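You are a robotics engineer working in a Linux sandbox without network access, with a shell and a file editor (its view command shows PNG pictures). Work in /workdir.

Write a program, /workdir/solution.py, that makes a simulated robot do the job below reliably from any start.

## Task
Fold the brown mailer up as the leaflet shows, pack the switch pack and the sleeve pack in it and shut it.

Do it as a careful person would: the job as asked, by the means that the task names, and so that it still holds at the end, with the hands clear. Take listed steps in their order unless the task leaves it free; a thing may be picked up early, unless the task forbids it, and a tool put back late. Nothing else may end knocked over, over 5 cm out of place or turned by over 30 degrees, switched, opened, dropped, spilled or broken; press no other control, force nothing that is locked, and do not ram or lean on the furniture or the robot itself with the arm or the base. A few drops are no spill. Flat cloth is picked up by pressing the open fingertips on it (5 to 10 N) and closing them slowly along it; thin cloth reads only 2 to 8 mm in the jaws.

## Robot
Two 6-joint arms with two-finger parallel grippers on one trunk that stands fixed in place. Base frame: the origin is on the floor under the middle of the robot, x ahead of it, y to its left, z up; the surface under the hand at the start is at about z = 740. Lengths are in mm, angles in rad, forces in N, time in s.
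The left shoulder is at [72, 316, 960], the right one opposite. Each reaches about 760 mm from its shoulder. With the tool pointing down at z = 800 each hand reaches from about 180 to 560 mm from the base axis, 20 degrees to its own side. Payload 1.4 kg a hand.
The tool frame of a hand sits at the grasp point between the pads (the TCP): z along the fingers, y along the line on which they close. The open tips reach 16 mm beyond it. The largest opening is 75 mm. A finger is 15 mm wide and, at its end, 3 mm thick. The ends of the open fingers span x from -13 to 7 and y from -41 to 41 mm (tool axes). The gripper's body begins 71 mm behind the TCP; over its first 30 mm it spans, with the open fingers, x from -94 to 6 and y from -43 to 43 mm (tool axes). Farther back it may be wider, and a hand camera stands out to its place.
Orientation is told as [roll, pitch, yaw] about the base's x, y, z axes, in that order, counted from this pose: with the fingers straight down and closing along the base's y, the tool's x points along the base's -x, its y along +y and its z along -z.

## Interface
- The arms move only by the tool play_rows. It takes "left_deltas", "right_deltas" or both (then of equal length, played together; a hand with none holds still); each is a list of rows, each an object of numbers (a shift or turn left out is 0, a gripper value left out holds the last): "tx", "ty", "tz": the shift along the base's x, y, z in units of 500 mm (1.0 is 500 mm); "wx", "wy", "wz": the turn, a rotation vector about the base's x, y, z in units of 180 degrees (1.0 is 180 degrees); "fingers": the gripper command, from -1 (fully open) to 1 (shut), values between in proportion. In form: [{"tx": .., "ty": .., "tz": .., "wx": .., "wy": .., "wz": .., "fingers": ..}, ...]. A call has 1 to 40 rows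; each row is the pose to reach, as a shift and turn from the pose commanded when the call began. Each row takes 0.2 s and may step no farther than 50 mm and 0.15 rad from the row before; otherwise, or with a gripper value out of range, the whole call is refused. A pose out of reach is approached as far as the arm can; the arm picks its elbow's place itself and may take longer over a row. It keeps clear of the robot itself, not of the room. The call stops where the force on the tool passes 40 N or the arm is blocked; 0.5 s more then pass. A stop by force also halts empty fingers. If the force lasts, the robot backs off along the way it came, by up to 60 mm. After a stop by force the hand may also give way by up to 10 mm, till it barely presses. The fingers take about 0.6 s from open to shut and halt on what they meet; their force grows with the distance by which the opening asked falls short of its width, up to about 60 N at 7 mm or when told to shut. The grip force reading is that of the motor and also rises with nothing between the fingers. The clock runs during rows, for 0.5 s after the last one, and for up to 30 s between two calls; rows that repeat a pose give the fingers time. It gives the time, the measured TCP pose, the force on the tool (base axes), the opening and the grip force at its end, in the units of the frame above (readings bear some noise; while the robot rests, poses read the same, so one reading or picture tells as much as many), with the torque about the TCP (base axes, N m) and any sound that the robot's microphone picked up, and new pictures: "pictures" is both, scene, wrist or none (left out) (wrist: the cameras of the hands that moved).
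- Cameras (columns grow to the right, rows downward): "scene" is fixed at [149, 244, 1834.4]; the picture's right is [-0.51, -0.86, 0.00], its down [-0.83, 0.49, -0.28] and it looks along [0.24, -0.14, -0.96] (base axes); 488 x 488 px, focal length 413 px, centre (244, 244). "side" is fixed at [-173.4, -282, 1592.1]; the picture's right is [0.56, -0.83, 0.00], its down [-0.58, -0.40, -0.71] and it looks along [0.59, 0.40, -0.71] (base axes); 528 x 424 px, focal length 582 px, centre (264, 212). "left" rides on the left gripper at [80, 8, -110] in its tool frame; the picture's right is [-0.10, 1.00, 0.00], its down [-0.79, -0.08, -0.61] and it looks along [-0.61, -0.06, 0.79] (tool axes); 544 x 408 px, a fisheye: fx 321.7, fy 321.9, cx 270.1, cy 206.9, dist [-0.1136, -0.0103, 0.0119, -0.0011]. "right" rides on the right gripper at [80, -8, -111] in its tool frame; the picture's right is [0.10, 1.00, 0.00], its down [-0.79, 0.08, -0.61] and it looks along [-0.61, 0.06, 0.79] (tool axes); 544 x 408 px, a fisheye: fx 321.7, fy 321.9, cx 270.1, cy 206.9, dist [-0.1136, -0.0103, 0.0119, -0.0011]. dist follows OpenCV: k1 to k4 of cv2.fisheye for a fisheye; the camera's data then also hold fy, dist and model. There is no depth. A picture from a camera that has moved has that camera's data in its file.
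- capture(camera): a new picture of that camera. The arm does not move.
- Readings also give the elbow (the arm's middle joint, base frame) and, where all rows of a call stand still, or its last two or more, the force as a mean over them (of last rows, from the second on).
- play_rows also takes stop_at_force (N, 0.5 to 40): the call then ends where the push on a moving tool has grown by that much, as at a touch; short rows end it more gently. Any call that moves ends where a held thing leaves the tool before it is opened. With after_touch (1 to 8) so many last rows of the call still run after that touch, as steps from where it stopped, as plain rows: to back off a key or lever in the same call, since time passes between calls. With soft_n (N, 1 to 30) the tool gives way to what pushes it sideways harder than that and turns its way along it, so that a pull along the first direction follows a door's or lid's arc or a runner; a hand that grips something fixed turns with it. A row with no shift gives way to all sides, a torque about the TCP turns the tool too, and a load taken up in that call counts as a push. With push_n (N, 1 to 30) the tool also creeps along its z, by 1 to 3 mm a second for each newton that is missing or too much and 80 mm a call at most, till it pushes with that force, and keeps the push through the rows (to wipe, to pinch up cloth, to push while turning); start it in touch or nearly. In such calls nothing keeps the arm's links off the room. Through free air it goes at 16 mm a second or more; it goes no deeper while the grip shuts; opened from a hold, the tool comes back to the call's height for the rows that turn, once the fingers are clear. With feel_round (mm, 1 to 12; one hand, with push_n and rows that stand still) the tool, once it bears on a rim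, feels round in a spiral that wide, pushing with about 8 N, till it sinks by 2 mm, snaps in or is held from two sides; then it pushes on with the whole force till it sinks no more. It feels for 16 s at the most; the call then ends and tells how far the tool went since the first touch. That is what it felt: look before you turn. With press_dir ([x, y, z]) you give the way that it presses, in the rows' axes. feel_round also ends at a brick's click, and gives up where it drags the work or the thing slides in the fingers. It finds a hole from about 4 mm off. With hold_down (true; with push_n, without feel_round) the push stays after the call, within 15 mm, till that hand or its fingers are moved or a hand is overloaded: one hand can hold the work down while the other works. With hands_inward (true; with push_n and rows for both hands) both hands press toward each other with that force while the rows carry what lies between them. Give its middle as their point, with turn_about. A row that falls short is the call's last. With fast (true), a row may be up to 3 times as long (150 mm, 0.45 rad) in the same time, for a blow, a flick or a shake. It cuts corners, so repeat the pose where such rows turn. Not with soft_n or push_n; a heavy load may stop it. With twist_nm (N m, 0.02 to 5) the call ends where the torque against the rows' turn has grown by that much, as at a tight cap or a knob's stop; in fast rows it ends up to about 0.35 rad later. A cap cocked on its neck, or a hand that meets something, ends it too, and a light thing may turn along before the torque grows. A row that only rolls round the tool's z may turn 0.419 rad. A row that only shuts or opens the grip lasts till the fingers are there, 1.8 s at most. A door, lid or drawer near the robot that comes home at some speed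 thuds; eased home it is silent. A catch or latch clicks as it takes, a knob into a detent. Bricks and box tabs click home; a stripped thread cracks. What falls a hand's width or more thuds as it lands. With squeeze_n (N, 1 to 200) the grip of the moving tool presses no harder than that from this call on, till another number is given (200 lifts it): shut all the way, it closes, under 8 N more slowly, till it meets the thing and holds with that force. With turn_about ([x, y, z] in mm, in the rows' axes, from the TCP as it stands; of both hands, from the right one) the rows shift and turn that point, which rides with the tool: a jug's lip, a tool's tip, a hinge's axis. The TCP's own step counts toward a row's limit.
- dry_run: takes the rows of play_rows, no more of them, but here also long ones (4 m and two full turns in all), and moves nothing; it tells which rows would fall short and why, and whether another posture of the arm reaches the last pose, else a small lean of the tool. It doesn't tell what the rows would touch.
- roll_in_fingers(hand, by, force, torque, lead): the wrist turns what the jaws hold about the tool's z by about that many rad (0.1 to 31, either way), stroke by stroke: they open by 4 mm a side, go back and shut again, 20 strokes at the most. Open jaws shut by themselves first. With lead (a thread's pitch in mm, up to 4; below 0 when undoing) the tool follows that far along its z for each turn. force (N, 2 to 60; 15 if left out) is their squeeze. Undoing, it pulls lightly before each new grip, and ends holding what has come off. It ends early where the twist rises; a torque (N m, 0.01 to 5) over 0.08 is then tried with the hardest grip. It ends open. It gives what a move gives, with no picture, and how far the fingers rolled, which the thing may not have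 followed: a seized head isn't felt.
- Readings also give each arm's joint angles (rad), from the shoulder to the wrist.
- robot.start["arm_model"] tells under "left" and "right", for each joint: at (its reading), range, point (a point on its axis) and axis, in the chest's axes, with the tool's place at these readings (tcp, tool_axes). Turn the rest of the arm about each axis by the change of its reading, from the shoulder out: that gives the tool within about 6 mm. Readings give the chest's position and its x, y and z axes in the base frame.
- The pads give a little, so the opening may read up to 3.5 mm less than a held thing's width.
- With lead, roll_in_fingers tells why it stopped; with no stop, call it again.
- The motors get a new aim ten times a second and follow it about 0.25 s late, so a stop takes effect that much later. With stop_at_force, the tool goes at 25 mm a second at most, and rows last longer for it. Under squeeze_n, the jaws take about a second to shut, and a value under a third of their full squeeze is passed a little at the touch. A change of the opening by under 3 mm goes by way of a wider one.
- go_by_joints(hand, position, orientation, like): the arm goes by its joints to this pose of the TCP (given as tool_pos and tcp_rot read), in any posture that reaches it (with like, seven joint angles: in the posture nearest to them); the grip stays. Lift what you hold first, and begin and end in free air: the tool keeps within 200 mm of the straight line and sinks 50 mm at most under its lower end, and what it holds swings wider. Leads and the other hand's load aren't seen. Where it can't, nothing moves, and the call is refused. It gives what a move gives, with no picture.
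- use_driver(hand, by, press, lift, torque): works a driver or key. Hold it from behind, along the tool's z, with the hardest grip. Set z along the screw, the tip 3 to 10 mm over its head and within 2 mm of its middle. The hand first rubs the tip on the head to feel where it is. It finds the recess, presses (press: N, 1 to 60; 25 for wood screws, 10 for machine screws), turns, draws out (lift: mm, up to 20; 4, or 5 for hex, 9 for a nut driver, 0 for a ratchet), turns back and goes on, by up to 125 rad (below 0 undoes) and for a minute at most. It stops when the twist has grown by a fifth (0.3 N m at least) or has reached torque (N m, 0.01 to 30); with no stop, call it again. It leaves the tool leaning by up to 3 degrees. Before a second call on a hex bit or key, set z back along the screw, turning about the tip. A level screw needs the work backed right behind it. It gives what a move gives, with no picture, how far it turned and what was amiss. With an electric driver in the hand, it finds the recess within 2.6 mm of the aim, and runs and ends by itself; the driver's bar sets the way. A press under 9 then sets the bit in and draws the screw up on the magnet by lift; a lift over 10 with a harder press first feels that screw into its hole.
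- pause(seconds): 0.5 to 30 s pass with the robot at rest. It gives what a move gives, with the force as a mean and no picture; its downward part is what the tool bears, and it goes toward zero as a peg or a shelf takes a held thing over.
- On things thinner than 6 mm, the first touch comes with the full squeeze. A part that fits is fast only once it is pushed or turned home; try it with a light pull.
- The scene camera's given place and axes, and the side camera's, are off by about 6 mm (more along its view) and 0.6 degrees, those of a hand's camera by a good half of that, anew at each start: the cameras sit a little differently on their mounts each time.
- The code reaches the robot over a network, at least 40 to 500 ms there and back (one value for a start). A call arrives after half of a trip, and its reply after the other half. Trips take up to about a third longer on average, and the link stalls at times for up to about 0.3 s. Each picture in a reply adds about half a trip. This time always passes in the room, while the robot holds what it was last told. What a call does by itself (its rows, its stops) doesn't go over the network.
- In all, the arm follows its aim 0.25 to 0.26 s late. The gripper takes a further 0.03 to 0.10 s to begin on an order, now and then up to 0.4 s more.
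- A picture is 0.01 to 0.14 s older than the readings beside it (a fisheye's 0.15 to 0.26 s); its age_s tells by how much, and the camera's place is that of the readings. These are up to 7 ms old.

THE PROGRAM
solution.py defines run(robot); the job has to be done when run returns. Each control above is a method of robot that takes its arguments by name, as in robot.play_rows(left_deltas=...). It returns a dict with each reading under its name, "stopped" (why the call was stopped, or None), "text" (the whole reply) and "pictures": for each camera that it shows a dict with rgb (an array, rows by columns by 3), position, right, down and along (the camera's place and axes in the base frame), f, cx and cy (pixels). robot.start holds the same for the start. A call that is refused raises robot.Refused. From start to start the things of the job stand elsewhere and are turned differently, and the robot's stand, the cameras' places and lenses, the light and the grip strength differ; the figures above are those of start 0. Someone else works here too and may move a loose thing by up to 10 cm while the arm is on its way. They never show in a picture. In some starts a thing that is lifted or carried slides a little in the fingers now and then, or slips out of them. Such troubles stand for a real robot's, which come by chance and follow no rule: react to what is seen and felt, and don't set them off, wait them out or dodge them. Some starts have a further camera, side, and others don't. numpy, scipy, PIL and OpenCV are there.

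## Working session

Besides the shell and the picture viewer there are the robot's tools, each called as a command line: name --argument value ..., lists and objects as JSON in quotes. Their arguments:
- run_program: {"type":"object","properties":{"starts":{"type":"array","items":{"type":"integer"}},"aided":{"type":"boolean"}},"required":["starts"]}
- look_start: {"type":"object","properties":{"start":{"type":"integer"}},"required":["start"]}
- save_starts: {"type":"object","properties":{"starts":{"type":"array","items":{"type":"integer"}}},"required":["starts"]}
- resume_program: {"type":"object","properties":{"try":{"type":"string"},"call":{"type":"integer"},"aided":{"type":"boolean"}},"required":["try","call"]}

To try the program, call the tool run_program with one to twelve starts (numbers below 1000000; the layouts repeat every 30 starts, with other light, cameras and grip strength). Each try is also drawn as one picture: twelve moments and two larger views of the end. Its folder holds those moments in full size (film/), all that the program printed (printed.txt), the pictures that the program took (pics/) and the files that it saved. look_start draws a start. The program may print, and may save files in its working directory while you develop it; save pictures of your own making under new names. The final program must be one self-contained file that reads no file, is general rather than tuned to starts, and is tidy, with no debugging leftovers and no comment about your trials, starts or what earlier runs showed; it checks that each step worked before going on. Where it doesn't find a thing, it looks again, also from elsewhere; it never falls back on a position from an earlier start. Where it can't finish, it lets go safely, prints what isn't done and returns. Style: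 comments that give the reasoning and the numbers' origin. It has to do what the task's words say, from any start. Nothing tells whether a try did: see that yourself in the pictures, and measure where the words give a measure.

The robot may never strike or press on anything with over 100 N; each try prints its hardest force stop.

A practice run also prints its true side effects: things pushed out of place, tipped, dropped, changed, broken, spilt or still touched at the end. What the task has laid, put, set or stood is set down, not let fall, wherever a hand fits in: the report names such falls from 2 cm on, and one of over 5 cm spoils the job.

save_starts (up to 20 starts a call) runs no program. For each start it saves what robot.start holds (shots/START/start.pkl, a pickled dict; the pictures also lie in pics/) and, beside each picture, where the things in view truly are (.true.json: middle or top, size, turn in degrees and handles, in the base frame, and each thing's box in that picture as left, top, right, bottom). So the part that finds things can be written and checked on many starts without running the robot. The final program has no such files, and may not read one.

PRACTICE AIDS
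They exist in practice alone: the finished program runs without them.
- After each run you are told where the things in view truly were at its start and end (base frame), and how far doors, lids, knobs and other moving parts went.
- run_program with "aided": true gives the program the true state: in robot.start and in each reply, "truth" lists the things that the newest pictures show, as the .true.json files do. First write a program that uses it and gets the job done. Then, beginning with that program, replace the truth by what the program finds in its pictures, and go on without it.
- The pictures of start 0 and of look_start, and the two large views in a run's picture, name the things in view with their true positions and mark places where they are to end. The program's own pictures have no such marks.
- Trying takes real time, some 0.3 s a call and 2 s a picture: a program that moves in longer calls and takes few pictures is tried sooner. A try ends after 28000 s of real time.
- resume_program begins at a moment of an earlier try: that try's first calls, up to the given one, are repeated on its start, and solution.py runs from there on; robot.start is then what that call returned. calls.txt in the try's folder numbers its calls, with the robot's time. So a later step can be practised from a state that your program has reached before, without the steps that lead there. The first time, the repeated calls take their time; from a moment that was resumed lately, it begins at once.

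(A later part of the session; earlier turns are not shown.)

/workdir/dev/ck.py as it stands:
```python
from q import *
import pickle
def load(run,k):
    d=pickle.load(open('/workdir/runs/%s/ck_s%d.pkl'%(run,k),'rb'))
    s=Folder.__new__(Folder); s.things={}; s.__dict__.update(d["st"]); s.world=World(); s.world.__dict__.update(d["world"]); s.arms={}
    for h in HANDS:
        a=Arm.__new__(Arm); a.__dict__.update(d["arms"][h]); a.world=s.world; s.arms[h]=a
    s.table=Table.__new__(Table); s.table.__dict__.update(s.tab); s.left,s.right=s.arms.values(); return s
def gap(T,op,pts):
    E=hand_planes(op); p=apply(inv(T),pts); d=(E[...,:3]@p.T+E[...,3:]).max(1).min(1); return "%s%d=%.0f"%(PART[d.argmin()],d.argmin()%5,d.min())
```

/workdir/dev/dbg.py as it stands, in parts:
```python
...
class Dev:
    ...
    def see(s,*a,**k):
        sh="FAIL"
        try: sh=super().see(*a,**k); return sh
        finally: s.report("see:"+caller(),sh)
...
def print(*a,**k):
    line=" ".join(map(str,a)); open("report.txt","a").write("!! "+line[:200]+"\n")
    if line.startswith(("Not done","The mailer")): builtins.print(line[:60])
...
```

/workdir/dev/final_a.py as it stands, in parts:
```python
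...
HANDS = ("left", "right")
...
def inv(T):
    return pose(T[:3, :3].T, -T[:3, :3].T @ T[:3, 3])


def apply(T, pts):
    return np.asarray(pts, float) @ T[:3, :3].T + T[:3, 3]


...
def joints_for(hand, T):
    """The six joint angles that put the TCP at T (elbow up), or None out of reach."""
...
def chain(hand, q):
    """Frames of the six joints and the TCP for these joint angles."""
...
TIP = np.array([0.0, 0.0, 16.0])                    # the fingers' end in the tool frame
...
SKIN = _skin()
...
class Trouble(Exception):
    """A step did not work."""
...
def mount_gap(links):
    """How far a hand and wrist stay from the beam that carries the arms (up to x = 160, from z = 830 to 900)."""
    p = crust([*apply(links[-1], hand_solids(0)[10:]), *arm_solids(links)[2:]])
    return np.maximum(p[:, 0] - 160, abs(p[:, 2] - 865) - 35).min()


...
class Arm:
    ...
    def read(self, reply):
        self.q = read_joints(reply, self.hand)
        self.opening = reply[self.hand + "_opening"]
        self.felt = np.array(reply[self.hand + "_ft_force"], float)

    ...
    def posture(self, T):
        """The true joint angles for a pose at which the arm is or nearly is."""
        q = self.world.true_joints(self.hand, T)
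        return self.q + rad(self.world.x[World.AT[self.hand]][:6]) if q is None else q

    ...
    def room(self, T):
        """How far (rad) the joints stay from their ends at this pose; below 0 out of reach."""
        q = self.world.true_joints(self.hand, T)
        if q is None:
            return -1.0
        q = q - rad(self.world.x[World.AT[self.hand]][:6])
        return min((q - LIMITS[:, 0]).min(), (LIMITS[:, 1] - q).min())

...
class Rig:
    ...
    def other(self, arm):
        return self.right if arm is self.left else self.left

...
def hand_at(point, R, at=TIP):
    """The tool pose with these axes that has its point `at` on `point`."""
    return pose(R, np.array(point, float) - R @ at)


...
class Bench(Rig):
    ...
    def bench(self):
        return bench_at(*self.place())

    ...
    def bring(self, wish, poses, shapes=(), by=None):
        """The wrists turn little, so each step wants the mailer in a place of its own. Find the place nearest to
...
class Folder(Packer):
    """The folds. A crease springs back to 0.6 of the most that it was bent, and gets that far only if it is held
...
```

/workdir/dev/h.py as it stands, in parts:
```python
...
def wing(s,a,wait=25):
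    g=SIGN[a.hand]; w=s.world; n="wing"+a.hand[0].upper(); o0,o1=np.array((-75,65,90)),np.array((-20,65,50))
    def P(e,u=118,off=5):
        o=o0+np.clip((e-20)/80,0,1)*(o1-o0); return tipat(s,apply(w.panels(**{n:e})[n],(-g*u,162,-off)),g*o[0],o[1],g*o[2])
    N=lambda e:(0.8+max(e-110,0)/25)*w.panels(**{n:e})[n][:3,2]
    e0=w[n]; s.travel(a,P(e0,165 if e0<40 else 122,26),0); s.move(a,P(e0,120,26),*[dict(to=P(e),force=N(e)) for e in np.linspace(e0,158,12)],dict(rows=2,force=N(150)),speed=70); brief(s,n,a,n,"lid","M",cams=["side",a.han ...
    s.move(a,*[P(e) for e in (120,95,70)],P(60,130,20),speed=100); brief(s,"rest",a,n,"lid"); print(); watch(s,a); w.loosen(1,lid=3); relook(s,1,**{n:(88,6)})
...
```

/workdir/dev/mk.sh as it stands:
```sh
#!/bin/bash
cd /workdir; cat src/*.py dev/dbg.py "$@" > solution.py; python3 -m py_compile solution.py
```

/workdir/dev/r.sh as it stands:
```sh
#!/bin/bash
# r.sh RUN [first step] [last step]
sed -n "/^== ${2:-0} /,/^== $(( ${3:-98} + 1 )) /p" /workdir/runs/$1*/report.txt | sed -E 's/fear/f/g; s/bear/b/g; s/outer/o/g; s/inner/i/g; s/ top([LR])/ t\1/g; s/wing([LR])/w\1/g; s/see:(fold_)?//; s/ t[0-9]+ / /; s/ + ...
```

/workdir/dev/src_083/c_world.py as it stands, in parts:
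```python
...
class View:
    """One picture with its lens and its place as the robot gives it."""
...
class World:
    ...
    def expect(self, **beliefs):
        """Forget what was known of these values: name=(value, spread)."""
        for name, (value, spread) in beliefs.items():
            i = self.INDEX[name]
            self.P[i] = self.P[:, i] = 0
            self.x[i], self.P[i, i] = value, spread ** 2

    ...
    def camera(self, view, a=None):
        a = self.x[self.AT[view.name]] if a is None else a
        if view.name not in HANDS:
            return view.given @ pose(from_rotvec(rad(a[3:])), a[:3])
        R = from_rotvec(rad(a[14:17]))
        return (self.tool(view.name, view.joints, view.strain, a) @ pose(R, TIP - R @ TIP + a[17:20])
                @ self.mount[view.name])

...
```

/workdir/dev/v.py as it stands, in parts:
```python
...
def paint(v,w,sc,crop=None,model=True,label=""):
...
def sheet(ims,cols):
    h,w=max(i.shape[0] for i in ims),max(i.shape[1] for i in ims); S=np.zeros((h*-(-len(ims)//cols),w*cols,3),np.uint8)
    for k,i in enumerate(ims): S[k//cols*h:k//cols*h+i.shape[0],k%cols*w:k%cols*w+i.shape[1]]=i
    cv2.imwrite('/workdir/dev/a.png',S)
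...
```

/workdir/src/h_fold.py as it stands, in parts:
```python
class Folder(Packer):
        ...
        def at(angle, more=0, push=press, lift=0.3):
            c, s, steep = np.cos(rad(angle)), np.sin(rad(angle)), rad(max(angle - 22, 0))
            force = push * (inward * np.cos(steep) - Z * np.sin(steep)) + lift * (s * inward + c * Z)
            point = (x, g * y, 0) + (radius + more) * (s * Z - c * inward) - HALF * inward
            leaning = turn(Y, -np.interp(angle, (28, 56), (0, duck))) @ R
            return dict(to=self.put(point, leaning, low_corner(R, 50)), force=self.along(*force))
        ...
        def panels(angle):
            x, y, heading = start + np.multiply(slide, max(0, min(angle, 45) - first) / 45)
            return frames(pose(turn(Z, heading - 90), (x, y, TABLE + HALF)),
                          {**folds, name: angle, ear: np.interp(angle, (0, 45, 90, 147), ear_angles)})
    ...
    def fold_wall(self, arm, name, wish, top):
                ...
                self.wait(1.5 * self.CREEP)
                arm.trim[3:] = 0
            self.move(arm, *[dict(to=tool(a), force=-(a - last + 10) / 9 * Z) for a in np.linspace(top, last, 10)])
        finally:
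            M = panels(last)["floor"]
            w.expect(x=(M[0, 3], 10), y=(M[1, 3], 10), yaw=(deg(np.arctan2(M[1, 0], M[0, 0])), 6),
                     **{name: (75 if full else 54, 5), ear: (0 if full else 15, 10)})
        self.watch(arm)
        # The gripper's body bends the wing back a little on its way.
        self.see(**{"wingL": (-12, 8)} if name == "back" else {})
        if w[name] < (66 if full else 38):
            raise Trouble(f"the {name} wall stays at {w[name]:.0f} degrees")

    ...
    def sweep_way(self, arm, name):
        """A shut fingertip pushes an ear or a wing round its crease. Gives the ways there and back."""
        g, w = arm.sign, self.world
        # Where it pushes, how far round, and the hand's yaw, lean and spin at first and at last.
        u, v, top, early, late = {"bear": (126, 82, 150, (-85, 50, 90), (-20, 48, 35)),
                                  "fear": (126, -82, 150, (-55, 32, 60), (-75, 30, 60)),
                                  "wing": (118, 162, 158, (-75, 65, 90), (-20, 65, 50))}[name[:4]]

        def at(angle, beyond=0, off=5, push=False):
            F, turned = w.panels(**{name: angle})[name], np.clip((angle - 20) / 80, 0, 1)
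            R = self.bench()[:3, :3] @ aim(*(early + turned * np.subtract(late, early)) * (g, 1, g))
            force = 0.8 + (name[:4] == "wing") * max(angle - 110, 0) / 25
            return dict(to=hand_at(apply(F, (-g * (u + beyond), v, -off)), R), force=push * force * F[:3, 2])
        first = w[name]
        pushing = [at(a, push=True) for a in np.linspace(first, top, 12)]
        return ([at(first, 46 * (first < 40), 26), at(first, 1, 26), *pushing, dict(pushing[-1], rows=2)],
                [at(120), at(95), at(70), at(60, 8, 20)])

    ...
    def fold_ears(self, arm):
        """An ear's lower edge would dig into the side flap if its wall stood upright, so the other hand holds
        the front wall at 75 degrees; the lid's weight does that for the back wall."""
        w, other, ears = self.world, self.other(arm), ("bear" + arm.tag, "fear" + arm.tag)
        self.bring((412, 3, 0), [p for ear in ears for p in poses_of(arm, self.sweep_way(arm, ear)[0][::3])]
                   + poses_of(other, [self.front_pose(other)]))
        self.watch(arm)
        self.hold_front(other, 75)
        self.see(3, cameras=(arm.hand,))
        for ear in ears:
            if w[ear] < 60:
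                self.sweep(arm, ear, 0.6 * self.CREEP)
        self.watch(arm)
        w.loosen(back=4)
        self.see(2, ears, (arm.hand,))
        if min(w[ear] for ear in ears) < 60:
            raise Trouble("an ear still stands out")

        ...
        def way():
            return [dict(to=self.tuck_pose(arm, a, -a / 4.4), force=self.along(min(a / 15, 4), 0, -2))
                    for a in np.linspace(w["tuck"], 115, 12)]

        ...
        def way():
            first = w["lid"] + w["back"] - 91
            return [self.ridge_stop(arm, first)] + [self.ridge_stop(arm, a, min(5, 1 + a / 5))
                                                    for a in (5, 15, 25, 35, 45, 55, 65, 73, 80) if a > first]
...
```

View /workdir/dev/a.png

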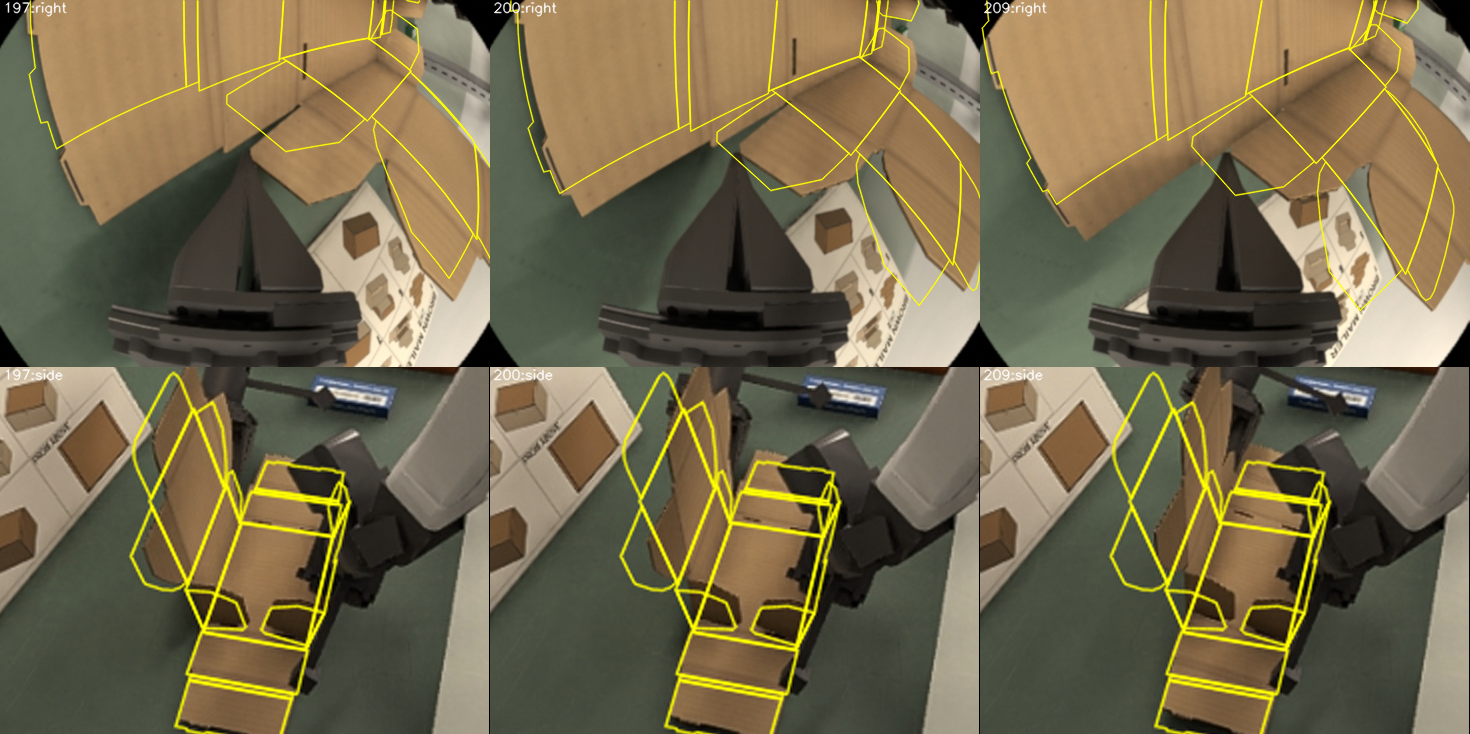

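```bash
cd /workdir; sed -n 60,155p src/a_kin.py; sed -n 55,262p src/c_world.py
```

```text
    return pose(T[:3, :3].T, -T[:3, :3].T @ T[:3, 3])


def apply(T, pts):
    return np.asarray(pts, float) @ T[:3, :3].T + T[:3, 3]


def shifted(T, by):
    return pose(None, by) @ T


def wrap(degrees):
    return (degrees + 180) % 360 - 180


def between(A, B, s):
    """The pose at the share s of the way from A to B."""
    return pose(from_rotvec(s * rotvec(B[:3, :3] @ A[:3, :3].T)) @ A[:3, :3], A[:3, 3] + s * (B[:3, 3] - A[:3, 3]))


# ---- The arms. Ranges and link lengths are those of the robot's arm model, whose third joint is locked.

LIMITS = np.array([[-2.58, 3.01], [-1.53, 2.05], [0.42, 3.05], [-1.535, 1.535], [0.035, 3.106], [-2.059, 2.059]])


def joints_for(hand, T):
    """The six joint angles that put the TCP at T (elbow up), or None out of reach."""
    s = SIGN[hand]
    x, z = T[:3, 0], T[:3, 2]
    w = T[:3, 3] - 166.3 * z - 44.0 * x - (60.0, 300.0 * s, 960.0)     # from the first joint to the wrist
    a = np.arctan2(w[1], w[0])
    ahead, side = np.array([np.cos(a), np.sin(a), 0]), np.array([-np.sin(a), np.cos(a), 0])
    pitch = np.arctan2(-z[2], z @ ahead)
    swing = np.arcsin(np.clip(z @ side, -1, 1))
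    r, h = w @ ahead - 20 - 74 * np.cos(pitch), w[2] + 74 * np.sin(pitch)
    d, fore = np.hypot(r, h), np.hypot(245, 60)
    if d > 264 + fore - 1 or d < 40:
        return None
    q2 = np.arctan2(r, h) - np.arccos((264 ** 2 + d * d - fore ** 2) / (2 * 264 * d))
    q3 = np.arccos((d * d - 264 ** 2 - fore ** 2) / (2 * 264 * fore)) + np.arctan2(60, 245)
    x0 = -np.sin(pitch) * ahead - np.cos(pitch) * Z
    roll = np.arctan2(np.cross(x0, x) @ z, x0 @ x)
    return np.array([-s * a, q2, q3, pitch + np.pi / 2 - q2 - q3, np.pi / 2 + s * swing, -s * roll])


def chain(hand, q):
    """Frames of the six joints and the TCP for these joint angles."""
    s = SIGN[hand]
    steps = (((60, 300 * s, 960), -s * Z * q[0]), ((20, 0, 0), Y * q[1]), ((0, 0, 264), Y * (q[2] - np.pi / 2)),
             ((245, 0, 60), Y * q[3]), ((74, 0, 0), s * Z * (q[4] - np.pi / 2)), ((0, 0, 0), -s * X * q[5]),
             ((166.3, 0, -44), Y * np.pi / 2))
    T, frames = np.eye(4), []
    for p, w in steps:
        T = T @ pose(from_rotvec(w), p)
        frames.append(T)
    return frames


def read_pose(reply, hand):
    return pose(Rot.from_euler("xyz", reply[hand + "_tcp_rot"]).as_matrix() @ DOWN, reply[hand + "_tool_pos"])


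def read_joints(reply, hand):
    return np.delete(np.array(reply[hand + "_joint angles"], float), 2)


TIP = np.array([0.0, 0.0, 16.0])                    # the fingers' end in the tool frame
# How the joints yield, measured as the gap between commanded and read angles.
STIFF = np.array([80, 80, 80, 10, 10, 10.0])        # N m for each rad of that gap
DRAG = rad([0.27, 0.68, 0.5, 0.4, 0.46, 0.43])      # the gap that friction leaves in free air
SAG = np.array([0, 0, 0.04, 0, 0.08, 0])            # the share of the arm's weight that the motors don't make up for
MASSES = ((1, 1.47, (0, 0, 132)), (2, 0.98, (120, 0, 55)), (3, 0.47, (60, 0, 50)), (4, 0.4, (0, 0, 0)),
          (5, 0.7, (70, 0, 0)))                     # link, estimated kg, centre


def joint_axes(hand, links):
    s = SIGN[hand]
    return (np.array([T[:3, :3] @ a for T, a in zip(links, (-s * Z, Y, Y, Y, s * Z, -s * X))]),
            np.array([T[:3, 3] for T in links[:6]]))


def jacobian(hand, links, point):
    """Metres that a point of the tool goes for each radian of each joint (6 x 3)."""
    axes, origins = joint_axes(hand, links)
    return np.cross(axes, point - origins) / 1000


def weight_torques(hand, links):
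    axes, origins = joint_axes(hand, links)
    out = np.zeros(6)
    for k, mass, centre in MASSES:
        arm = apply(links[k], centre) - origins[:k + 1]
        out[:k + 1] += 9.81e-3 * mass * (axes[:k + 1, 0] * arm[:, 1] - axes[:k + 1, 1] * arm[:, 0])
    return out



    def covered(self, *outlines):
        mask = np.zeros_like(self.hidden)
        for outline in outlines:
            cv2.fillPoly(mask, [(8 * self.project(self.T, outline)).astype(np.int32)], 1, shift=3)
        return mask > 0

    def hide(self, T, solids, margin):
        """Mark as hidden what these solids cover for the camera at T, and so many pixels round it."""
        mask = np.zeros_like(self.hidden)
        for solid in solids:
            ahead = solid[(solid - T[:3, 3]) @ T[:3, 2] > 5]
            if len(ahead) > 2:
                cv2.fillConvexPoly(mask, cv2.convexHull(self.project(T, ahead).astype(np.int32)), 1)
        self.hidden |= cv2.dilate(mask, np.ones((2 * margin + 1,) * 2, np.uint8))


def finger_tips(view, mount, opening):
    """The pixels of the two open fingertips in their own hand's picture, or None."""
    tips = []
    along, across = np.arange(-45, 30, 0.25), np.arange(-30, 30, 0.25)
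    for s in (1, -1):
        p = np.array([5, s * (opening / 2 + 1), 16.0])
        a, b = view.project(mount, [p, p - 10 * Z])
        d = unit(a - b)
        n = np.array([-d[1], d[0]])
        im = view.sample(a + along[:, None, None] * d + across[None, :, None] * n)[0].mean(2)
        # The finger is the dark blob that comes in at the top of this strip, and ends in a point.
        level = (np.percentile(im[:60], 20) + np.median(im[120:])) / 2
        for _ in range(2):
            blobs = ndimage.label(im < level)[0]
            root = blobs[20][blobs[20] > 0]
            if not len(root):
                return None
            finger = blobs == np.bincount(root).argmax()
            end = np.flatnonzero(finger.any(1)).max()
            if not 50 < end < 280 or finger[end - 16].sum() > 50:
                return None
            middle = np.nonzero(finger[end - 16:])[1].mean()
            level = (im[end - 30, int(middle)] + im[end + 14, int(middle)]) / 2
        tips.append(a + along[end] * d + (across[0] + middle * 0.25) * n)
    return np.array(tips)


def first_hits(F, eye, points):
    """For the rays from eye through points: where (1 is at the point) they meet each panel, else infinity."""
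    R, o = F[:, :3, :3], F[:, :3, 3]
    e = np.einsum("pi,pij->pj", eye - o, R)
    d = (points - eye) @ R
    t = -e[:, 2:] / np.where(abs(d[..., 2]) < 1e-6, 1e-6, d[..., 2])
    inside = panel_at(e[:, None, :2] + t[..., None] * d[..., :2]) == np.arange(len(F))[:, None]
    return np.where(inside & (t > 0), t, np.inf)


class World:
    """All that is estimated from pictures, as one Gaussian with the mean x and the covariance P."""
    # The spreads before any picture follow the errors that the robot's description names. An arm has six joint
    # offsets, the turn and shift of its base, its backlash and flex, and the turn and shift of its camera.
    ARM = np.r_[1.0, 1.2, 1.2, 2.2, 2.2, 2.8, [0.9] * 3, [5.0] * 3, 0.07, 0.4, [0.3] * 3, [0.25] * 3]
    FIXED = np.r_[6.0, 6.0, 12.0, [0.6] * 3]        # the shift and turn of a fixed camera
    AT = {"left": slice(0, 20), "right": slice(20, 40), "scene": slice(40, 46), "side": slice(46, 52)}
    BOX = ["x", "y", "z", "roll", "pitch", "yaw"] + NAMES[1:]
    INDEX = {name: 52 + i for i, name in enumerate(BOX)}

    def __init__(self):
        spread = np.r_[self.ARM, self.ARM, self.FIXED, self.FIXED, 15, 15, 0.1, 0.03, 0.03, 4, [0.1] * 16]
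        self.x, self.P = np.zeros(len(spread)), np.diag(spread ** 2)
        self["z"] = TABLE + HALF
        self.mount = {}     # each hand camera's pose in its tool frame

    def __getitem__(self, name):
        return self.x[self.INDEX[name]]

    def __setitem__(self, name, value):
        self.x[self.INDEX[name]] = value

    def spread(self, name):
        return np.sqrt(self.P[self.INDEX[name], self.INDEX[name]])

    def saved(self):
        return self.x.copy(), self.P.copy()

    def restore(self, saved):
        self.x, self.P = saved[0].copy(), saved[1].copy()

    def expect(self, **beliefs):
        """Forget what was known of these values: name=(value, spread)."""
        for name, (value, spread) in beliefs.items():
            i = self.INDEX[name]
            self.P[i] = self.P[:, i] = 0
            self.x[i], self.P[i, i] = value, spread ** 2

    def loosen(self, mm=0.0, **spreads):
        for name, spread in {"x": mm, "y": mm, "yaw": mm / 2, **spreads}.items():
            self.P[self.INDEX[name], self.INDEX[name]] += spread ** 2

    def floor(self):
        b = self.x[52:58]
        return pose(turn(Z, b[5]) @ from_rotvec(rad([b[3], b[4], 0])), b[:3])

    def ground(self):
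        """The mailer's axes, level, with the origin on the table under the middle of its floor."""
        return pose(turn(Z, self["yaw"]), (self["x"], self["y"], TABLE))

    def panels(self, **angles):
        return frames(self.floor(), {**dict(zip(NAMES[1:], self.x[58:])), **angles})

    def _base(self, hand, a):
        foot, R = np.array([60, 300 * SIGN[hand], 920.0]), from_rotvec(rad(a[6:9]))
        return pose(R, foot - R @ foot + a[9:12])

    @staticmethod
    def _joint_error(hand, a, q, strain):
        """True less read angles: an offset, 0.12 degrees of backlash, and flex of 0.04 or 0.1 degrees for each N m."""
        torque = weight_torques(hand, chain(hand, q)) + STIFF * strain
        return rad(a[:6] - (0.12 + a[12]) * np.clip(torque / (STIFF * DRAG), -1, 1)
                   - (1 + a[13]) * torque * (0.04, 0.04, 0.04, 0.1, 0.1, 0.1))

    def tool(self, hand, q, strain, a=None):
        """Where the TCP truly is when the joints read q and trail their command by strain."""
        a = self.x[self.AT[hand]] if a is None else a
        return self._base(hand, a) @ chain(hand, q + self._joint_error(hand, a, q, strain))[-1]

    def true_joints(self, hand, T):
        return joints_for(hand, inv(self._base(hand, self.x[self.AT[hand]])) @ T)

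    def reading_for(self, hand, q, strain):
        return q - self._joint_error(hand, self.x[self.AT[hand]], q, strain)

    def camera(self, view, a=None):
        a = self.x[self.AT[view.name]] if a is None else a
        if view.name not in HANDS:
            return view.given @ pose(from_rotvec(rad(a[3:])), a[:3])
        R = from_rotvec(rad(a[14:17]))
        return (self.tool(view.name, view.joints, view.strain, a) @ pose(R, TIP - R @ TIP + a[17:20])
                @ self.mount[view.name])

    def _camera_slopes(self, view):
        """Shift and turn (own axes) of the camera for each unit of its parameters and of this picture's jitter."""
        a, back = self.x[self.AT[view.name]], inv(self.camera(view))
        moved = [back @ self.camera(view, a + 0.01 * e) for e in np.eye(len(a))]
        slopes = np.array([[*D[:3, 3], D[2, 1], D[0, 2], D[1, 0]] for D in moved]).T * 100
        if view.name not in HANDS:
            return slopes, np.diag([0.05] * 3 + [2e-4] * 3)
        loose = 1 + 0.5 * abs(view.strain * STIFF).max()
        return slopes, np.diag([0.35] * 3 + [rad(0.09)] * 3) * loose

    def rim_in(self, view):
        """The rim points that this view shows with no card behind them: their panels, places, pixels,
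        outward normals in the picture, and the pixels along those for each mm that they move."""
        panel, crease, T = RIM_PANEL, RIM_NEXT != 255, view.T
        F = np.array(list(self.panels().values()))
        R, eye = F[panel, :3, :3], T[:3, 3]
        p = np.einsum("nij,nj->ni", R, RIM_AT) + F[panel, :3, 3]
        t, face = np.einsum("nij,nj->ni", R, RIM_ALONG), R[:, :, 2]
        k = np.cross(t, p - eye)
        far, across = np.linalg.norm(p - eye, axis=1), np.linalg.norm(k, axis=1)
        k *= (np.sign((k * np.cross(t, face)).sum(1)) / np.maximum(across, 1e-6))[:, None]
        # The outline is drawn by the card's near or far face, or by the round back of a crease.
        p = p + HALF * np.where(crease[:, None], k, np.sign((k * face).sum(1))[:, None] * face)
        beside = p + k * (2.5 * far / view.f[0])[:, None]
        keep = (across > 0.25 * far) & np.isinf(first_hits(F, eye, beside).min(0))
        uv = view.project(T, p)
        keep &= view.sample(uv[None])[1][0] & ((p - eye) @ T[:3, 2] > 20)
        p, uv = p[keep], uv[keep]
        grad = np.stack([view.project(T, p + 0.01 * e) - uv for e in np.eye(3)], 2) * 100
        along = np.einsum("nij,nj->ni", grad, t[keep])
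        normal = np.c_[along[:, 1], -along[:, 0]] / np.linalg.norm(along, axis=1)[:, None]
        normal *= np.sign(np.einsum("ni,nij,nj->n", normal, grad, k[keep]))[:, None]
        return panel[keep], p, uv, normal, np.einsum("ni,nij->nj", normal, grad)

    def shadow(self, view, names, **angles):
        """The pixels that these panels cover."""
        F = self.panels(**angles)
        return view.covered(*(apply(F[name], OUTLINES[name]) for name in names))

    def scan(self, views, names, angles, table):
        """For each row of angles of these creases: the area (mm2) of brown that the panels beyond the first
        crease account for, less the area that they should cover and that isn't brown."""
        moving, scores = [n for n in NAMES if _carries(names[0], n)], np.zeros(len(angles))
        for view in views:
            red = np.log((view.soft[..., 0] + 8) / (view.soft[..., 1] + 8))
            rest, seen = self.shadow(view, set(NAMES) - set(moving)), view.hidden == 0
            if (rest & seen).sum() > 100:
                # Card is redder than grey by about 0.3, and less red than the orange tray by about 0.6.
                red -= np.median(red[rest & seen])
                card = np.clip(np.minimum(red + 0.15, 0.35 - red) / 0.07, -1, 1) * (seen & ~rest)
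                # Wood in the room is as brown, so brown counts only in front of the table.
                card[(card > 0) & ~table.under(view.ground())] = 0
                middle = apply(self.panels()[names[-1]], OUTLINES[names[-1]].mean(0))
                pixel = np.linalg.norm(middle - view.T[:3, 3]) / view.f[0]
                scores += [card[self.shadow(view, moving, **dict(zip(names, a)))].sum() * pixel ** 2 for a in angles]
        return scores

    def _box_slopes(self, panel, p, g):
        """The pixels that these rim points move for each unit of the mailer's place and creases."""
        F = self.panels()
        M = F["floor"]
        moment = np.cross(p - M[:3, 3], g) * rad(1)
        J = np.zeros((len(p), 22))
        J[:, :3], J[:, 3:6] = g, moment @ np.c_[M[:3, :2], Z]
        for j, name in enumerate(NAMES[1:]):
            _, at, axis, _ = PANELS[name]
            on = CARRIES[j + 1, panel]
            J[on, 6 + j] = np.cross(p[on] - apply(F[name], (*at, 0)), g[on]) @ (F[name][:3, :3] @ axis) * rad(1)
        return J

    def fit(self, views, rounds=10):
```

```bash
cd /workdir/dev; sed -n 1,54p ../src/c_world.py | grep -n "def \|self\.[a-z]* *[,=]" | head -20; sed -n 262,325p ../src/c_world.py; python3 - <<'E'
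from ck import *
from v import paint,sheet
import json
s=load('094_start119',9); w=s.world; arm=s.right
print(w.x[20:40]); print(np.sqrt(np.diag(w.P))[20:40])
def pic(run,n):
    d=json.load(open('/workdir/runs/%s/pics/%s.json'%(run,n))); d['rgb']=cv2.imread('/workdir/runs/%s/pics/%s.png'%(run,n))[...,::-1].copy()
    name=n.split('_')[1]; v=View(name,d)
    if name in HANDS: v.joints=joints_for(name,v.given@inv(s.given_mount[name])); v.strain=np.zeros(6); print(v.joints)
    v.T=w.camera(v); return v
print(open('/workdir/runs/096_start119/pics/237_right.json').read()[:600])
w.expect(x=(429,2),y=(5,2),yaw=(-87,1),bearR=(-11,2))
sheet([paint(pic(*a),w,0.9) for a in (('096_start119','237_right'),('092_start119','219_right'),('096_start119','234_scene'))],3)
E
```

```text
5:def mesh(xs, ys, z):
12:    def __init__(self, name, pic):
13:        self.name = name
14:        self.rgb = np.ascontiguousarray(pic["rgb"]).astype(np.uint8)
16:        self.T = self.given = pose(u @ vt, pic["position"])    # T gets the corrected place
17:        self.f = np.array([pic["f"], pic.get("fy", pic["f"])], float)
18:        self.c = np.array([pic["cx"], pic["cy"]], float)
19:        self.dist = np.array(pic["dist"], float) if pic.get("model") == "fisheye" else None
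20:        self.soft = cv2.GaussianBlur(self.rgb.astype(np.float32), (0, 0), 0.7)
21:        self.hidden = np.ones(self.rgb.shape[:2], np.uint8)
26:        self.joints = self.strain = None
28:    def project(self, T, points):
36:    def ground(self):
46:    def sample(self, pixels):
49:        return (cv2.remap(self.soft, g[..., 0], g[..., 1], cv2.INTER_LINEAR),
50:                cv2.remap(self.hidden, g[..., 0], g[..., 1], cv2.INTER_NEAREST, borderValue=1) == 0)
52:    def plan(self, xs, ys, z):
    def fit(self, views, rounds=10):
        """Pull the model's rim onto the edges in these pictures; gives the share of the rim that lies on one.
        It is an iterated Kalman update. Edges are sought as far as the estimate is unsure, and odd ones weigh less."""
        n, x0 = len(self.x), self.x.copy()
        size = n + 6 * len(views)
        C = np.eye(size)
        C[:n, :n] = self.P
        prior, d, wide = np.linalg.inv(C), np.zeros(size), C
        slopes = [self._camera_slopes(v) for v in views]
        for _ in range(rounds):
            parts = []
            for j, (view, (slope, jitter)) in enumerate(zip(views, slopes)):
                own = slice(n + 6 * j, n + 6 * j + 6)
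                e = jitter @ d[own]
                T = view.T = self.camera(view) @ pose(from_rotvec(e[3:]), e[:3])
                panel, p, uv, normal, g = self.rim_in(view)
                if not len(p):
                    continue
                Jc = -np.c_[g @ T[:3, :3], np.cross(p - T[:3, 3], g) @ T[:3, :3]]
                J = np.zeros((len(p), size))
                J[:, self.AT[view.name]], J[:, own] = Jc @ slope, Jc @ jitter
                J[:, 52:n] = self._box_slopes(panel, p, g)
                width = np.clip(2.5 * np.sqrt(((J @ wide) * J).sum(1)), 3, 45)
                parts.append((J, width, *find_edges(view, uv, normal, width)))
            if not parts:
                self.x = x0
                return 0.0
            J, width, r, found = map(np.concatenate, zip(*parts))
            step = np.zeros(size)
            for k in range(5):
                scale = np.maximum(0.8, width / (2 + 2 * k))
                w = found / (1 + ((r - J @ step) / scale) ** 2) ** (1 + (k > 1)) / (1.5 * scale) ** 2
                H = prior + J.T @ (J * w[:, None])
                step = np.linalg.solve(H, J.T @ (w * r) - prior @ d)
            d += step
            self.x = x0 + d[:n]
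            C = np.linalg.inv(H)
            wide = 0.35 * wide + 0.65 * C
        self.P = (C[:n, :n] + C[:n, :n].T) / 2
        return (found & (abs(r - J @ step) < 1.5)).mean()


def _carries(upper, name):
    """Whether the panel `name` moves with the crease `upper`."""
    return name is not None and (name == upper or _carries(upper, PANELS[name][0]))


CARRIES = np.array([[_carries(a, b) for b in NAMES] for a in NAMES])
FAINT = 0.05    # an edge's least contrast over two pixels, as a share of the brightness: above the cameras' grain


def find_edges(view, uv, normal, width):
    """How far along each normal (pixels) the brown ends, and whether it does. Shadows hardly show in that measure."""
    reach = int(np.ceil(width.max())) + 2
    steps = np.arange(-reach, reach + 1.0)
    colour, seen = view.sample(uv[:, None] + steps[None, :, None] * normal[:, None])
    brown, level = colour[..., 0] - colour[..., 1], colour.mean(2).mean(1, keepdims=True) + 20
    strength, steps = (brown[:, :-2] - brown[:, 2:]) / level * seen[:, 1:-1], steps[1:-1]
    near = np.clip(1 - 0.5 * (steps / width[:, None]) ** 2, 0, 1) * (abs(steps) <= width[:, None])
    peak = (strength[:, 1:-1] >= strength[:, :-2]) & (strength[:, 1:-1] >= strength[:, 2:])
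    score = (strength * near)[:, 1:-1] * peak
    j, rows = score.argmax(1) + 1, np.arange(len(uv))
    a, b, c = strength[rows, j - 1], strength[rows, j], strength[rows, j + 1]
    return steps[j] + np.clip(0.5 * (a - c) / np.minimum(a - 2 * b + c, -1e-6), -1, 1), score.max(1) > FAINT
[  0.21   0.37  -0.33  -3.16   0.27   1.18   0.15  -1.22   0.27 -12.9   -1.29  -1.37  -0.01   0.07   0.11  -0.04  -0.15   0.52   0.15  -0.07]
[0.7  0.32 0.3  0.26 0.11 0.28 0.13 0.17 0.69 2.99 2.68 1.5  0.03 0.21 0.08 0.08 0.27 0.2  0.22 0.24]
{"position": [466.8, -256.8, 835.0], "right": [-0.0443, 0.6367, 0.7698], "down": [0.7937, -0.4455, 0.4142], "along": [0.6067, 0.6293, -0.4856], "f": 321.7, "cx": 270.1, "cy": 206.9, "fy": 321.9, "dist": [-0.1136, -0.0103, 0.0119, -0.0011], "model": "fisheye", "age_s": 0.235}
[0.   1.51 0.43 1.21 0.69 0.05]
[ 0.23  0.33  1.65  1.    1.16 -1.09]
```

View /workdir/dev/a.png

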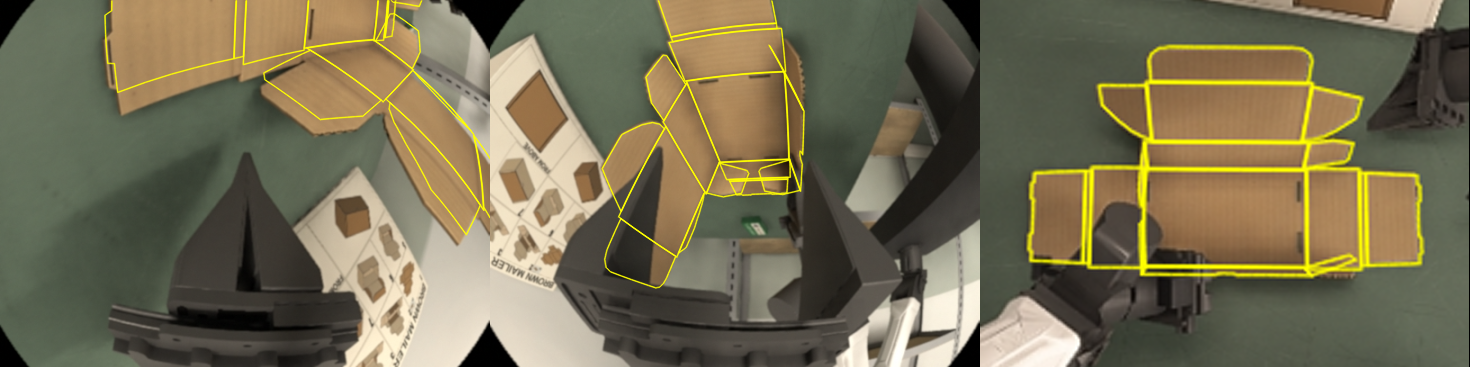

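```bash
cd /workdir; cat dev/ed.py | head -20; cd dev; python3 - <<'E'
import re
p='/workdir/src/h_fold.py'; s=open(p).read()
def sub(a,b):
    global s
    assert s.count(a)==1,a; s=s.replace(a,b)
sub('''        # The gripper's body bends the wing back a little on its way.
        self.see(**{"wingL": (-12, 8)} if name == "back" else {})
''','''        # On the way the side flap bends the far ear back a little, and the gripper's body does so to the wing.
        bent = [name[0] + "ear" + other.tag] * full + ["wing" + arm.tag] * (name == "back")
        self.see(**{part: (-10, 8) for part in bent})
''')
sub('''        # Where it pushes, how far round, and the hand's yaw, lean and spin at first and at last.
        u, v, top, early, late = {"bear": (126, 82, 150, (-85, 50, 90), (-20, 48, 35)),
                                  "fear": (126, -82, 150, (-55, 32, 60), (-75, 30, 60)),
                                  "wing": (118, 162, 158, (-75, 65, 90), (-20, 65, 50))}[name[:4]]
''','''        # Where it pushes, how far round, and the hand's yaw, lean and spin at first and at last. It comes in well
        # behind the card: a nearly stretched arm may be 10 mm off, and a tip that meets the edge sticks there.
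        u, v, top, behind, early, late = {"bear": (126, 82, 150, 36, (-85, 50, 90), (-20, 48, 35)),
                                          "fear": (126, -82, 150, 24, (-55, 32, 60), (-75, 30, 60)),
                                          "wing": (118, 162, 158, 26, (-75, 65, 90), (-20, 65, 50))}[name[:4]]
''')
sub('''            return dict(to=hand_at(apply(F, (-g * (u + beyond), v, -off)), R), force=push * force * F[:3, 2])
''','''            point = apply(F, (-g * (u + beyond), v, -5)) - (off - 5) * F[:3, 2] * (1, 1, 0)
            return dict(to=hand_at(point, R), force=push * force * F[:3, 2])
''')
sub('''        return ([at(first, 46 * (first < 40), 26), at(first, 1, 26), *pushing, dict(pushing[-1], rows=2)],''',
    '''        return ([at(first, 46 * (first < 40), behind), at(first, 1, behind), *pushing, dict(pushing[-1], rows=2)],''')
sub('self.bring((412, 3, 0),','self.bring((402, 0, 0),')
open(p,'w').write(s)
E
python3 - <<'E'
from ck import *
for run in ('094_start119','094_start125'):
  s=load(run,9); w=s.world
  for x in (402,420):
    w.expect(x=(x,1),y=(0,1),yaw=(-90,1),fearR=(-5,1),bearL=(5,1),fearL=(-4,1))
    for arm in (s.left,s.right):
      for e in ('bear','fear'):
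        there,back=s.sweep_way(arm,e+arm.tag); F=w.panels(); n='wing'+arm.tag
        print(x,e+arm.tag,*["%s r%.2f w:%s m%.0f|"%(apply(inv(s.bench())@st['to'],TIP).round(),arm.room(st['to']),gap(st['to'],0,apply(F[n],SKIN[n])),mount_gap(chain(arm.hand,arm.posture(st['to'])))) for st in there[:3]])
  break
E
```

```text
def sub(f,*pairs):
    f='/workdir/'+(f if '/' in f else 'src/'+f); s=open(f).read()
    for a,b in zip(pairs[::2],pairs[1::2]):
        assert s.count(a)==1,(f,a,s.count(a)); s=s.replace(a,b)
    open(f,'w').write(s)
def cut(f,a,b,new):
    f='/workdir/'+(f if '/' in f else 'src/'+f); s=open(f).read(); i=s.index(a); j=s.index(b,i+1) if b else len(s); open(f,'w').write(s[:i]+new+s[j:])
402 bearL [ 91. 175.  27.] r0.67 w:body0=58 m207| [ 95. 130.  25.] r0.68 w:body0=26 m211| [ 66. 126.  25.] r0.69 w:body0=25 m181|
402 fearL [-92. 170.  24.] r0.42 w:f-4=96 m-7| [-89. 125.  24.] r0.47 w:f+4=89 m-4| [-70. 126.  24.] r0.54 w:f-4=77 m14|
402 bearR [ 114. -163.   20.] r0.63 w:body0=46 m248| [ 105. -119.   22.] r0.68 w:body0=16 m239| [  76. -124.   22.] r0.67 w:body0=21 m210|
402 fearR [ -93. -170.   23.] r0.49 w:f+4=92 m11| [ -89. -125.   24.] r0.54 w:f+3=83 m15| [ -71. -125.   24.] r0.61 w:f+3=71 m33|
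420 bearL [ 91. 175.  27.] r0.67 w:body0=58 m225| [ 95. 130.  25.] r0.68 w:body0=26 m229| [ 66. 126.  25.] r0.69 w:body0=25 m199|
420 fearL [-92. 170.  24.] r0.49 w:f-4=96 m11| [-89. 125.  24.] r0.54 w:f+4=89 m14| [-70. 126.  24.] r0.61 w:f-4=77 m32|
420 bearR [ 114. -163.   20.] r0.43 w:body0=46 m266| [ 105. -119.   22.] r0.60 w:body0=16 m257| [  76. -124.   22.] r0.67 w:body0=21 m228|
420 fearR [ -93. -170.   23.] r0.56 w:f+4=92 m29| [ -89. -125.   24.] r0.61 w:f+3=83 m33| [ -71. -125.   24.] r0.69 w:f+3=71 m51|
```

```bash
cd /workdir; cat > dev/x_reroll.py <<'E'

UPTO=12; SNAP={"fold_side","latch"}
_latch=Folder.latch
def latch(s,arm):
    if arm.tag not in s.__dict__.setdefault("spoilt",[]):
        s.spoilt.append(arm.tag); raise Trouble("FORCED")
    _latch(s,arm)
Folder.latch=latch
E
bash dev/mk.sh dev/x_reroll.py
```

```text
(no output)
```

resume_program --try "runs/094_start119" --call 194 --aided true

```text
start 119: the program ran to its end; ended at 846 s after 163 calls; force stops 0; side effects: none; picture: runs/098_start119/film.png
truly, at the start (base frame, mm): brown mailer middle [354.0, 57.0, 741.0], turned -83.0 degrees; switch pack middle [413.0, -296.0, 749.0], turned -151.0 degrees; brown mailer inside top [358.0, 58.0, 743.0], turned -83.0 degrees; sleeve pack middle [442.0, 360.0, 748.0], turned -74.0 degrees; brown mailer left outer wall middle [339.0, 180.0, 741.0], turned to -0.0 degrees (shut 90.0, open 0.0); brown mailer right front ear middle [284.0, -68.0, 741.0], turned to -0.0 degrees (shut 90.0, open 0.0); brown mailer left wall top middle [334.0, 214.0, 741.0], turned to 0.0 degrees (shut 90.0, open 0.0); brown mailer right outer wall middle [370.0, -66.0, 741.0], turned to -0.0 degrees (shut 90.0, open 0.0); brown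 mailer right wall top middle [374.0, -99.0, 741.0], turned to 0.0 degrees (shut 90.0, open 0.0); brown mailer left back ear middle [425.0, 182.0, 741.0], turned to 0.0 degrees (shut 90.0, open 0.0); brown mailer right inner wall middle [379.0, -132.0, 741.0], turned to 0.0 degrees (shut 90.0, open 0.0); brown mailer left inner wall middle [330.0, 247.0, 741.0], turned to 0.0 degrees (shut 90.0, open 0.0); brown mailer left front ear middle [255.0, 160.0, 741.0], turned to -0.0 degrees (shut 90.0, open 0.0); brown mailer back wall middle [441.0, 68.0, 741.0], turned to -0.0 degrees (shut 90.0, open 0.0); brown mailer front wall middle [268.0, 46.0, 741.0], turned to 0.0 degrees (shut 90.0, open 0.0); brown mailer right back ear middle [454.0, -46.0, 741.0], turned to 0.0 degrees (shut 90.0, open 0.0)
truly, at the end (base frame, mm): brown mailer middle [404.0, -6.0, 741.0], turned -87.0 degrees; switch pack middle [416.0, -376.0, 749.0], turned 179.0 degrees; brown mailer inside top [408.0, -6.0, 743.0], turned -87.0 degrees; sleeve pack middle [442.0, 413.0, 748.0], turned -80.0 degrees; scrap tray middle [455.0, -540.0, 754.0], turned -90.0 degrees; rusty switch middle [360.0, -650.0, 744.0], turned -85.0 degrees; brown mailer left lid wing middle [471.0, 100.0, 857.0], turned to -16.2 degrees (shut 90.0, open 0.0); brown mailer right wall top middle [408.0, -96.0, 802.0], turned to 91.3 degrees (shut 90.0, open 0.0); brown mailer right lid wing middle [473.0, -108.0, 858.0], turned to 0.4 degrees (shut 90.0, open 0.0); brown mailer left wall top middle [400.0, 84.0, 803.0], turned to 88.6 degrees (shut 90.0, open 0.0); brown mailer right front ear middle [376.0, -98.0, 771.0], turned to 89.5 degrees (shut 90.0, open 0.0); switch lead middle [505.0, -637.0, 742.0];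 brown mailer right outer wall middle [408.0, -100.0, 772.0], turned to 89.5 degrees (shut 90.0, open 0.0); brown mailer left outer wall middle [400.0, 87.0, 772.0], turned to 89.5 degrees (shut 90.0, open 0.0); brown mailer right inner wall middle [408.0, -93.0, 772.0], turned to 88.0 degrees (shut 90.0, open 0.0); brown mailer left inner wall middle [400.0, 80.0, 773.0], turned to 90.7 degrees (shut 90.0, open 0.0)
truly, parts that move: brown mailer left outer wall turns from 90 (shut) to 0 (open) degrees: -0 at the start, -0.2 to 90.4 on the way, 89.5 at the end; brown mailer right front ear turns from 90 (shut) to 0 (open) degrees: -0 at the start, -29 to 154.4 on the way, 89.5 at the end; brown mailer left wall top turns from 90 (shut) to 0 (open) degrees: 0 at the start, -0.8 to 97.3 on the way, 88.6 at the end; brown mailer right outer wall turns from 90 (shut) to 0 (open) degrees: -0 at the start, -8.2 to 90.4 on the way, 89.5 at the end; brown mailer right wall top turns from 90 (shut) to 0 (open) degrees: 0 at the start, -1 to 98.3 on the way, 91.3 at the end; brown mailer left back ear turns from 90 (shut) to 0 (open) degrees: 0 at the start, -20.8 to 143.9 on the way, 89.5 at the end; brown mailer right inner wall turns from 90 (shut) to 0 (open) degrees: 0 at the start, 0 to 112.3 on the way, 88 at the end; brown mailer left inner wall turns from 90 (shut) to 0 (open) degrees: 0 at the start, 0 to 111.7 on the way, 90.7 at the end
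Not done: pack the switch pack; pack the sleeve pack; fold t
```

```bash
cd /workdir; bash dev/r.sh 098_start119 9 11 | sed -E 's/ f[LR]=[0-9]+\/[0-9]+//g; s/ e\([-0-9,]*\)//' | cut -c1-150
```

```text
== 9 fold the right ears
203 drag 0.90 397,-3,1 fR=-5/17
210 ears 0.78 398,-4,1 fR=-5/17
214 top R (44,-66,32) m(2,-5,0) op0.1 398,-4,1 bR=143
220 top R (-42,-63,30) m(-1,-2,-2) op0.1 398,-4,1 bR=85 fR=153
224 ears 0.91 398,-4,1
ck 225 t567
== 10 fold the right side wall
229 side 0.81 398,-4,1 front=89
231 pry 0.92 398,-4,1
234 pry 0.93 398,-3,1 tR=24
241 right_back 0.86 397,-3,1 back=87
245 fold_side R (4,-75,41) m(11,11,11) op48.0 397,-3,1 bR=90 iR=27 oR=88 tR=98
!! fold the right side wall: FORCED
252 recover 0.73 397,-3,1 bR=85/90 fR=89 iR=20/17 oR=48 tR=54/56
262 right_back 0.74 399,-4,2 back=84/88 bR=86/90
268 side 0.95 398,-6,3 back=87
272 fold_side R (1,-75,38) m(8,11,8) op48.1 398,-6,3 bR=89 iR=45 oR=87 tR=86
275 latch R (-6,-90,13) m(1,-1,0) op8.3 398,-6,3 iR=112 oR=90 tR=68
278 latch R (-5,-90,14) m(2,-1,1) op9.1 398,-6,3 iR=104 tR=76
281 latch R (-6,-90,13) m(1,-1,0) op8.5 398,-6,3 
!!    # 282 heard: click, click
284 latch R (-7,-90,9) m(0,1,-2) op11.9 398,-6,3 iR=99 tR=81
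288 side 0.85 400,-4,3 iR=98/94 tR=81/86
ck 293 t709
== 11 fold the left side wall
302 side 0.77 399,-3,2 iR=88/94 tR=93/86
304 pry 0.92 400,-3,3 iR=88/94 tR=93/86
307 pry 0.89 401,-2,3 iR=88/94 tL=26 tR=93/86
311 fold_side L (2,74,39) m(9,-12,9) op48.0 401,-2,3 bL=89 fL=91 iL=29 oL=88 tL=97
!! fold the left side wall: FORCED
318 recover 0.77 400,-4,3 bL=86/89 iL=21/17 iR=87/94 oL=48 tL=53/57 tR=92/86
326 side 0.84 398,-2,2 iR=88/94 tR=92/86
330 fold_side L (0,74,38) m(7,-12,8) op47.5 398,-2,2 bL=89 iL=45 oL=87 tL=85
333 latch L (-5,88,14) m(2,-1,1) op8.1 398,-2,2 iL=112 oL=90 tL=68
336 latch L (-6,87,13) m(1,-2,0) op9.4 398,-2,2 iL=105 tL=75
339 latch L (-5,88,13) m(2,-1,0) op8.4 398,-2,2 
!!    # 340 heard: click, click
342 latch L (-8,91,9) m(-1,0,-1) op11.5 398,-2,2 iL=100 tL=81
346 side 0.82 400,-3,2 iL=99/94 iR=88/94 tL=81/86 tR=92/86
ck 354 t832
!! Not done: pack the switch pack; pack the sleeve pack; fold the tuck flap; fold the left wing; fold the right wing; crease the lid; shut the lid
```

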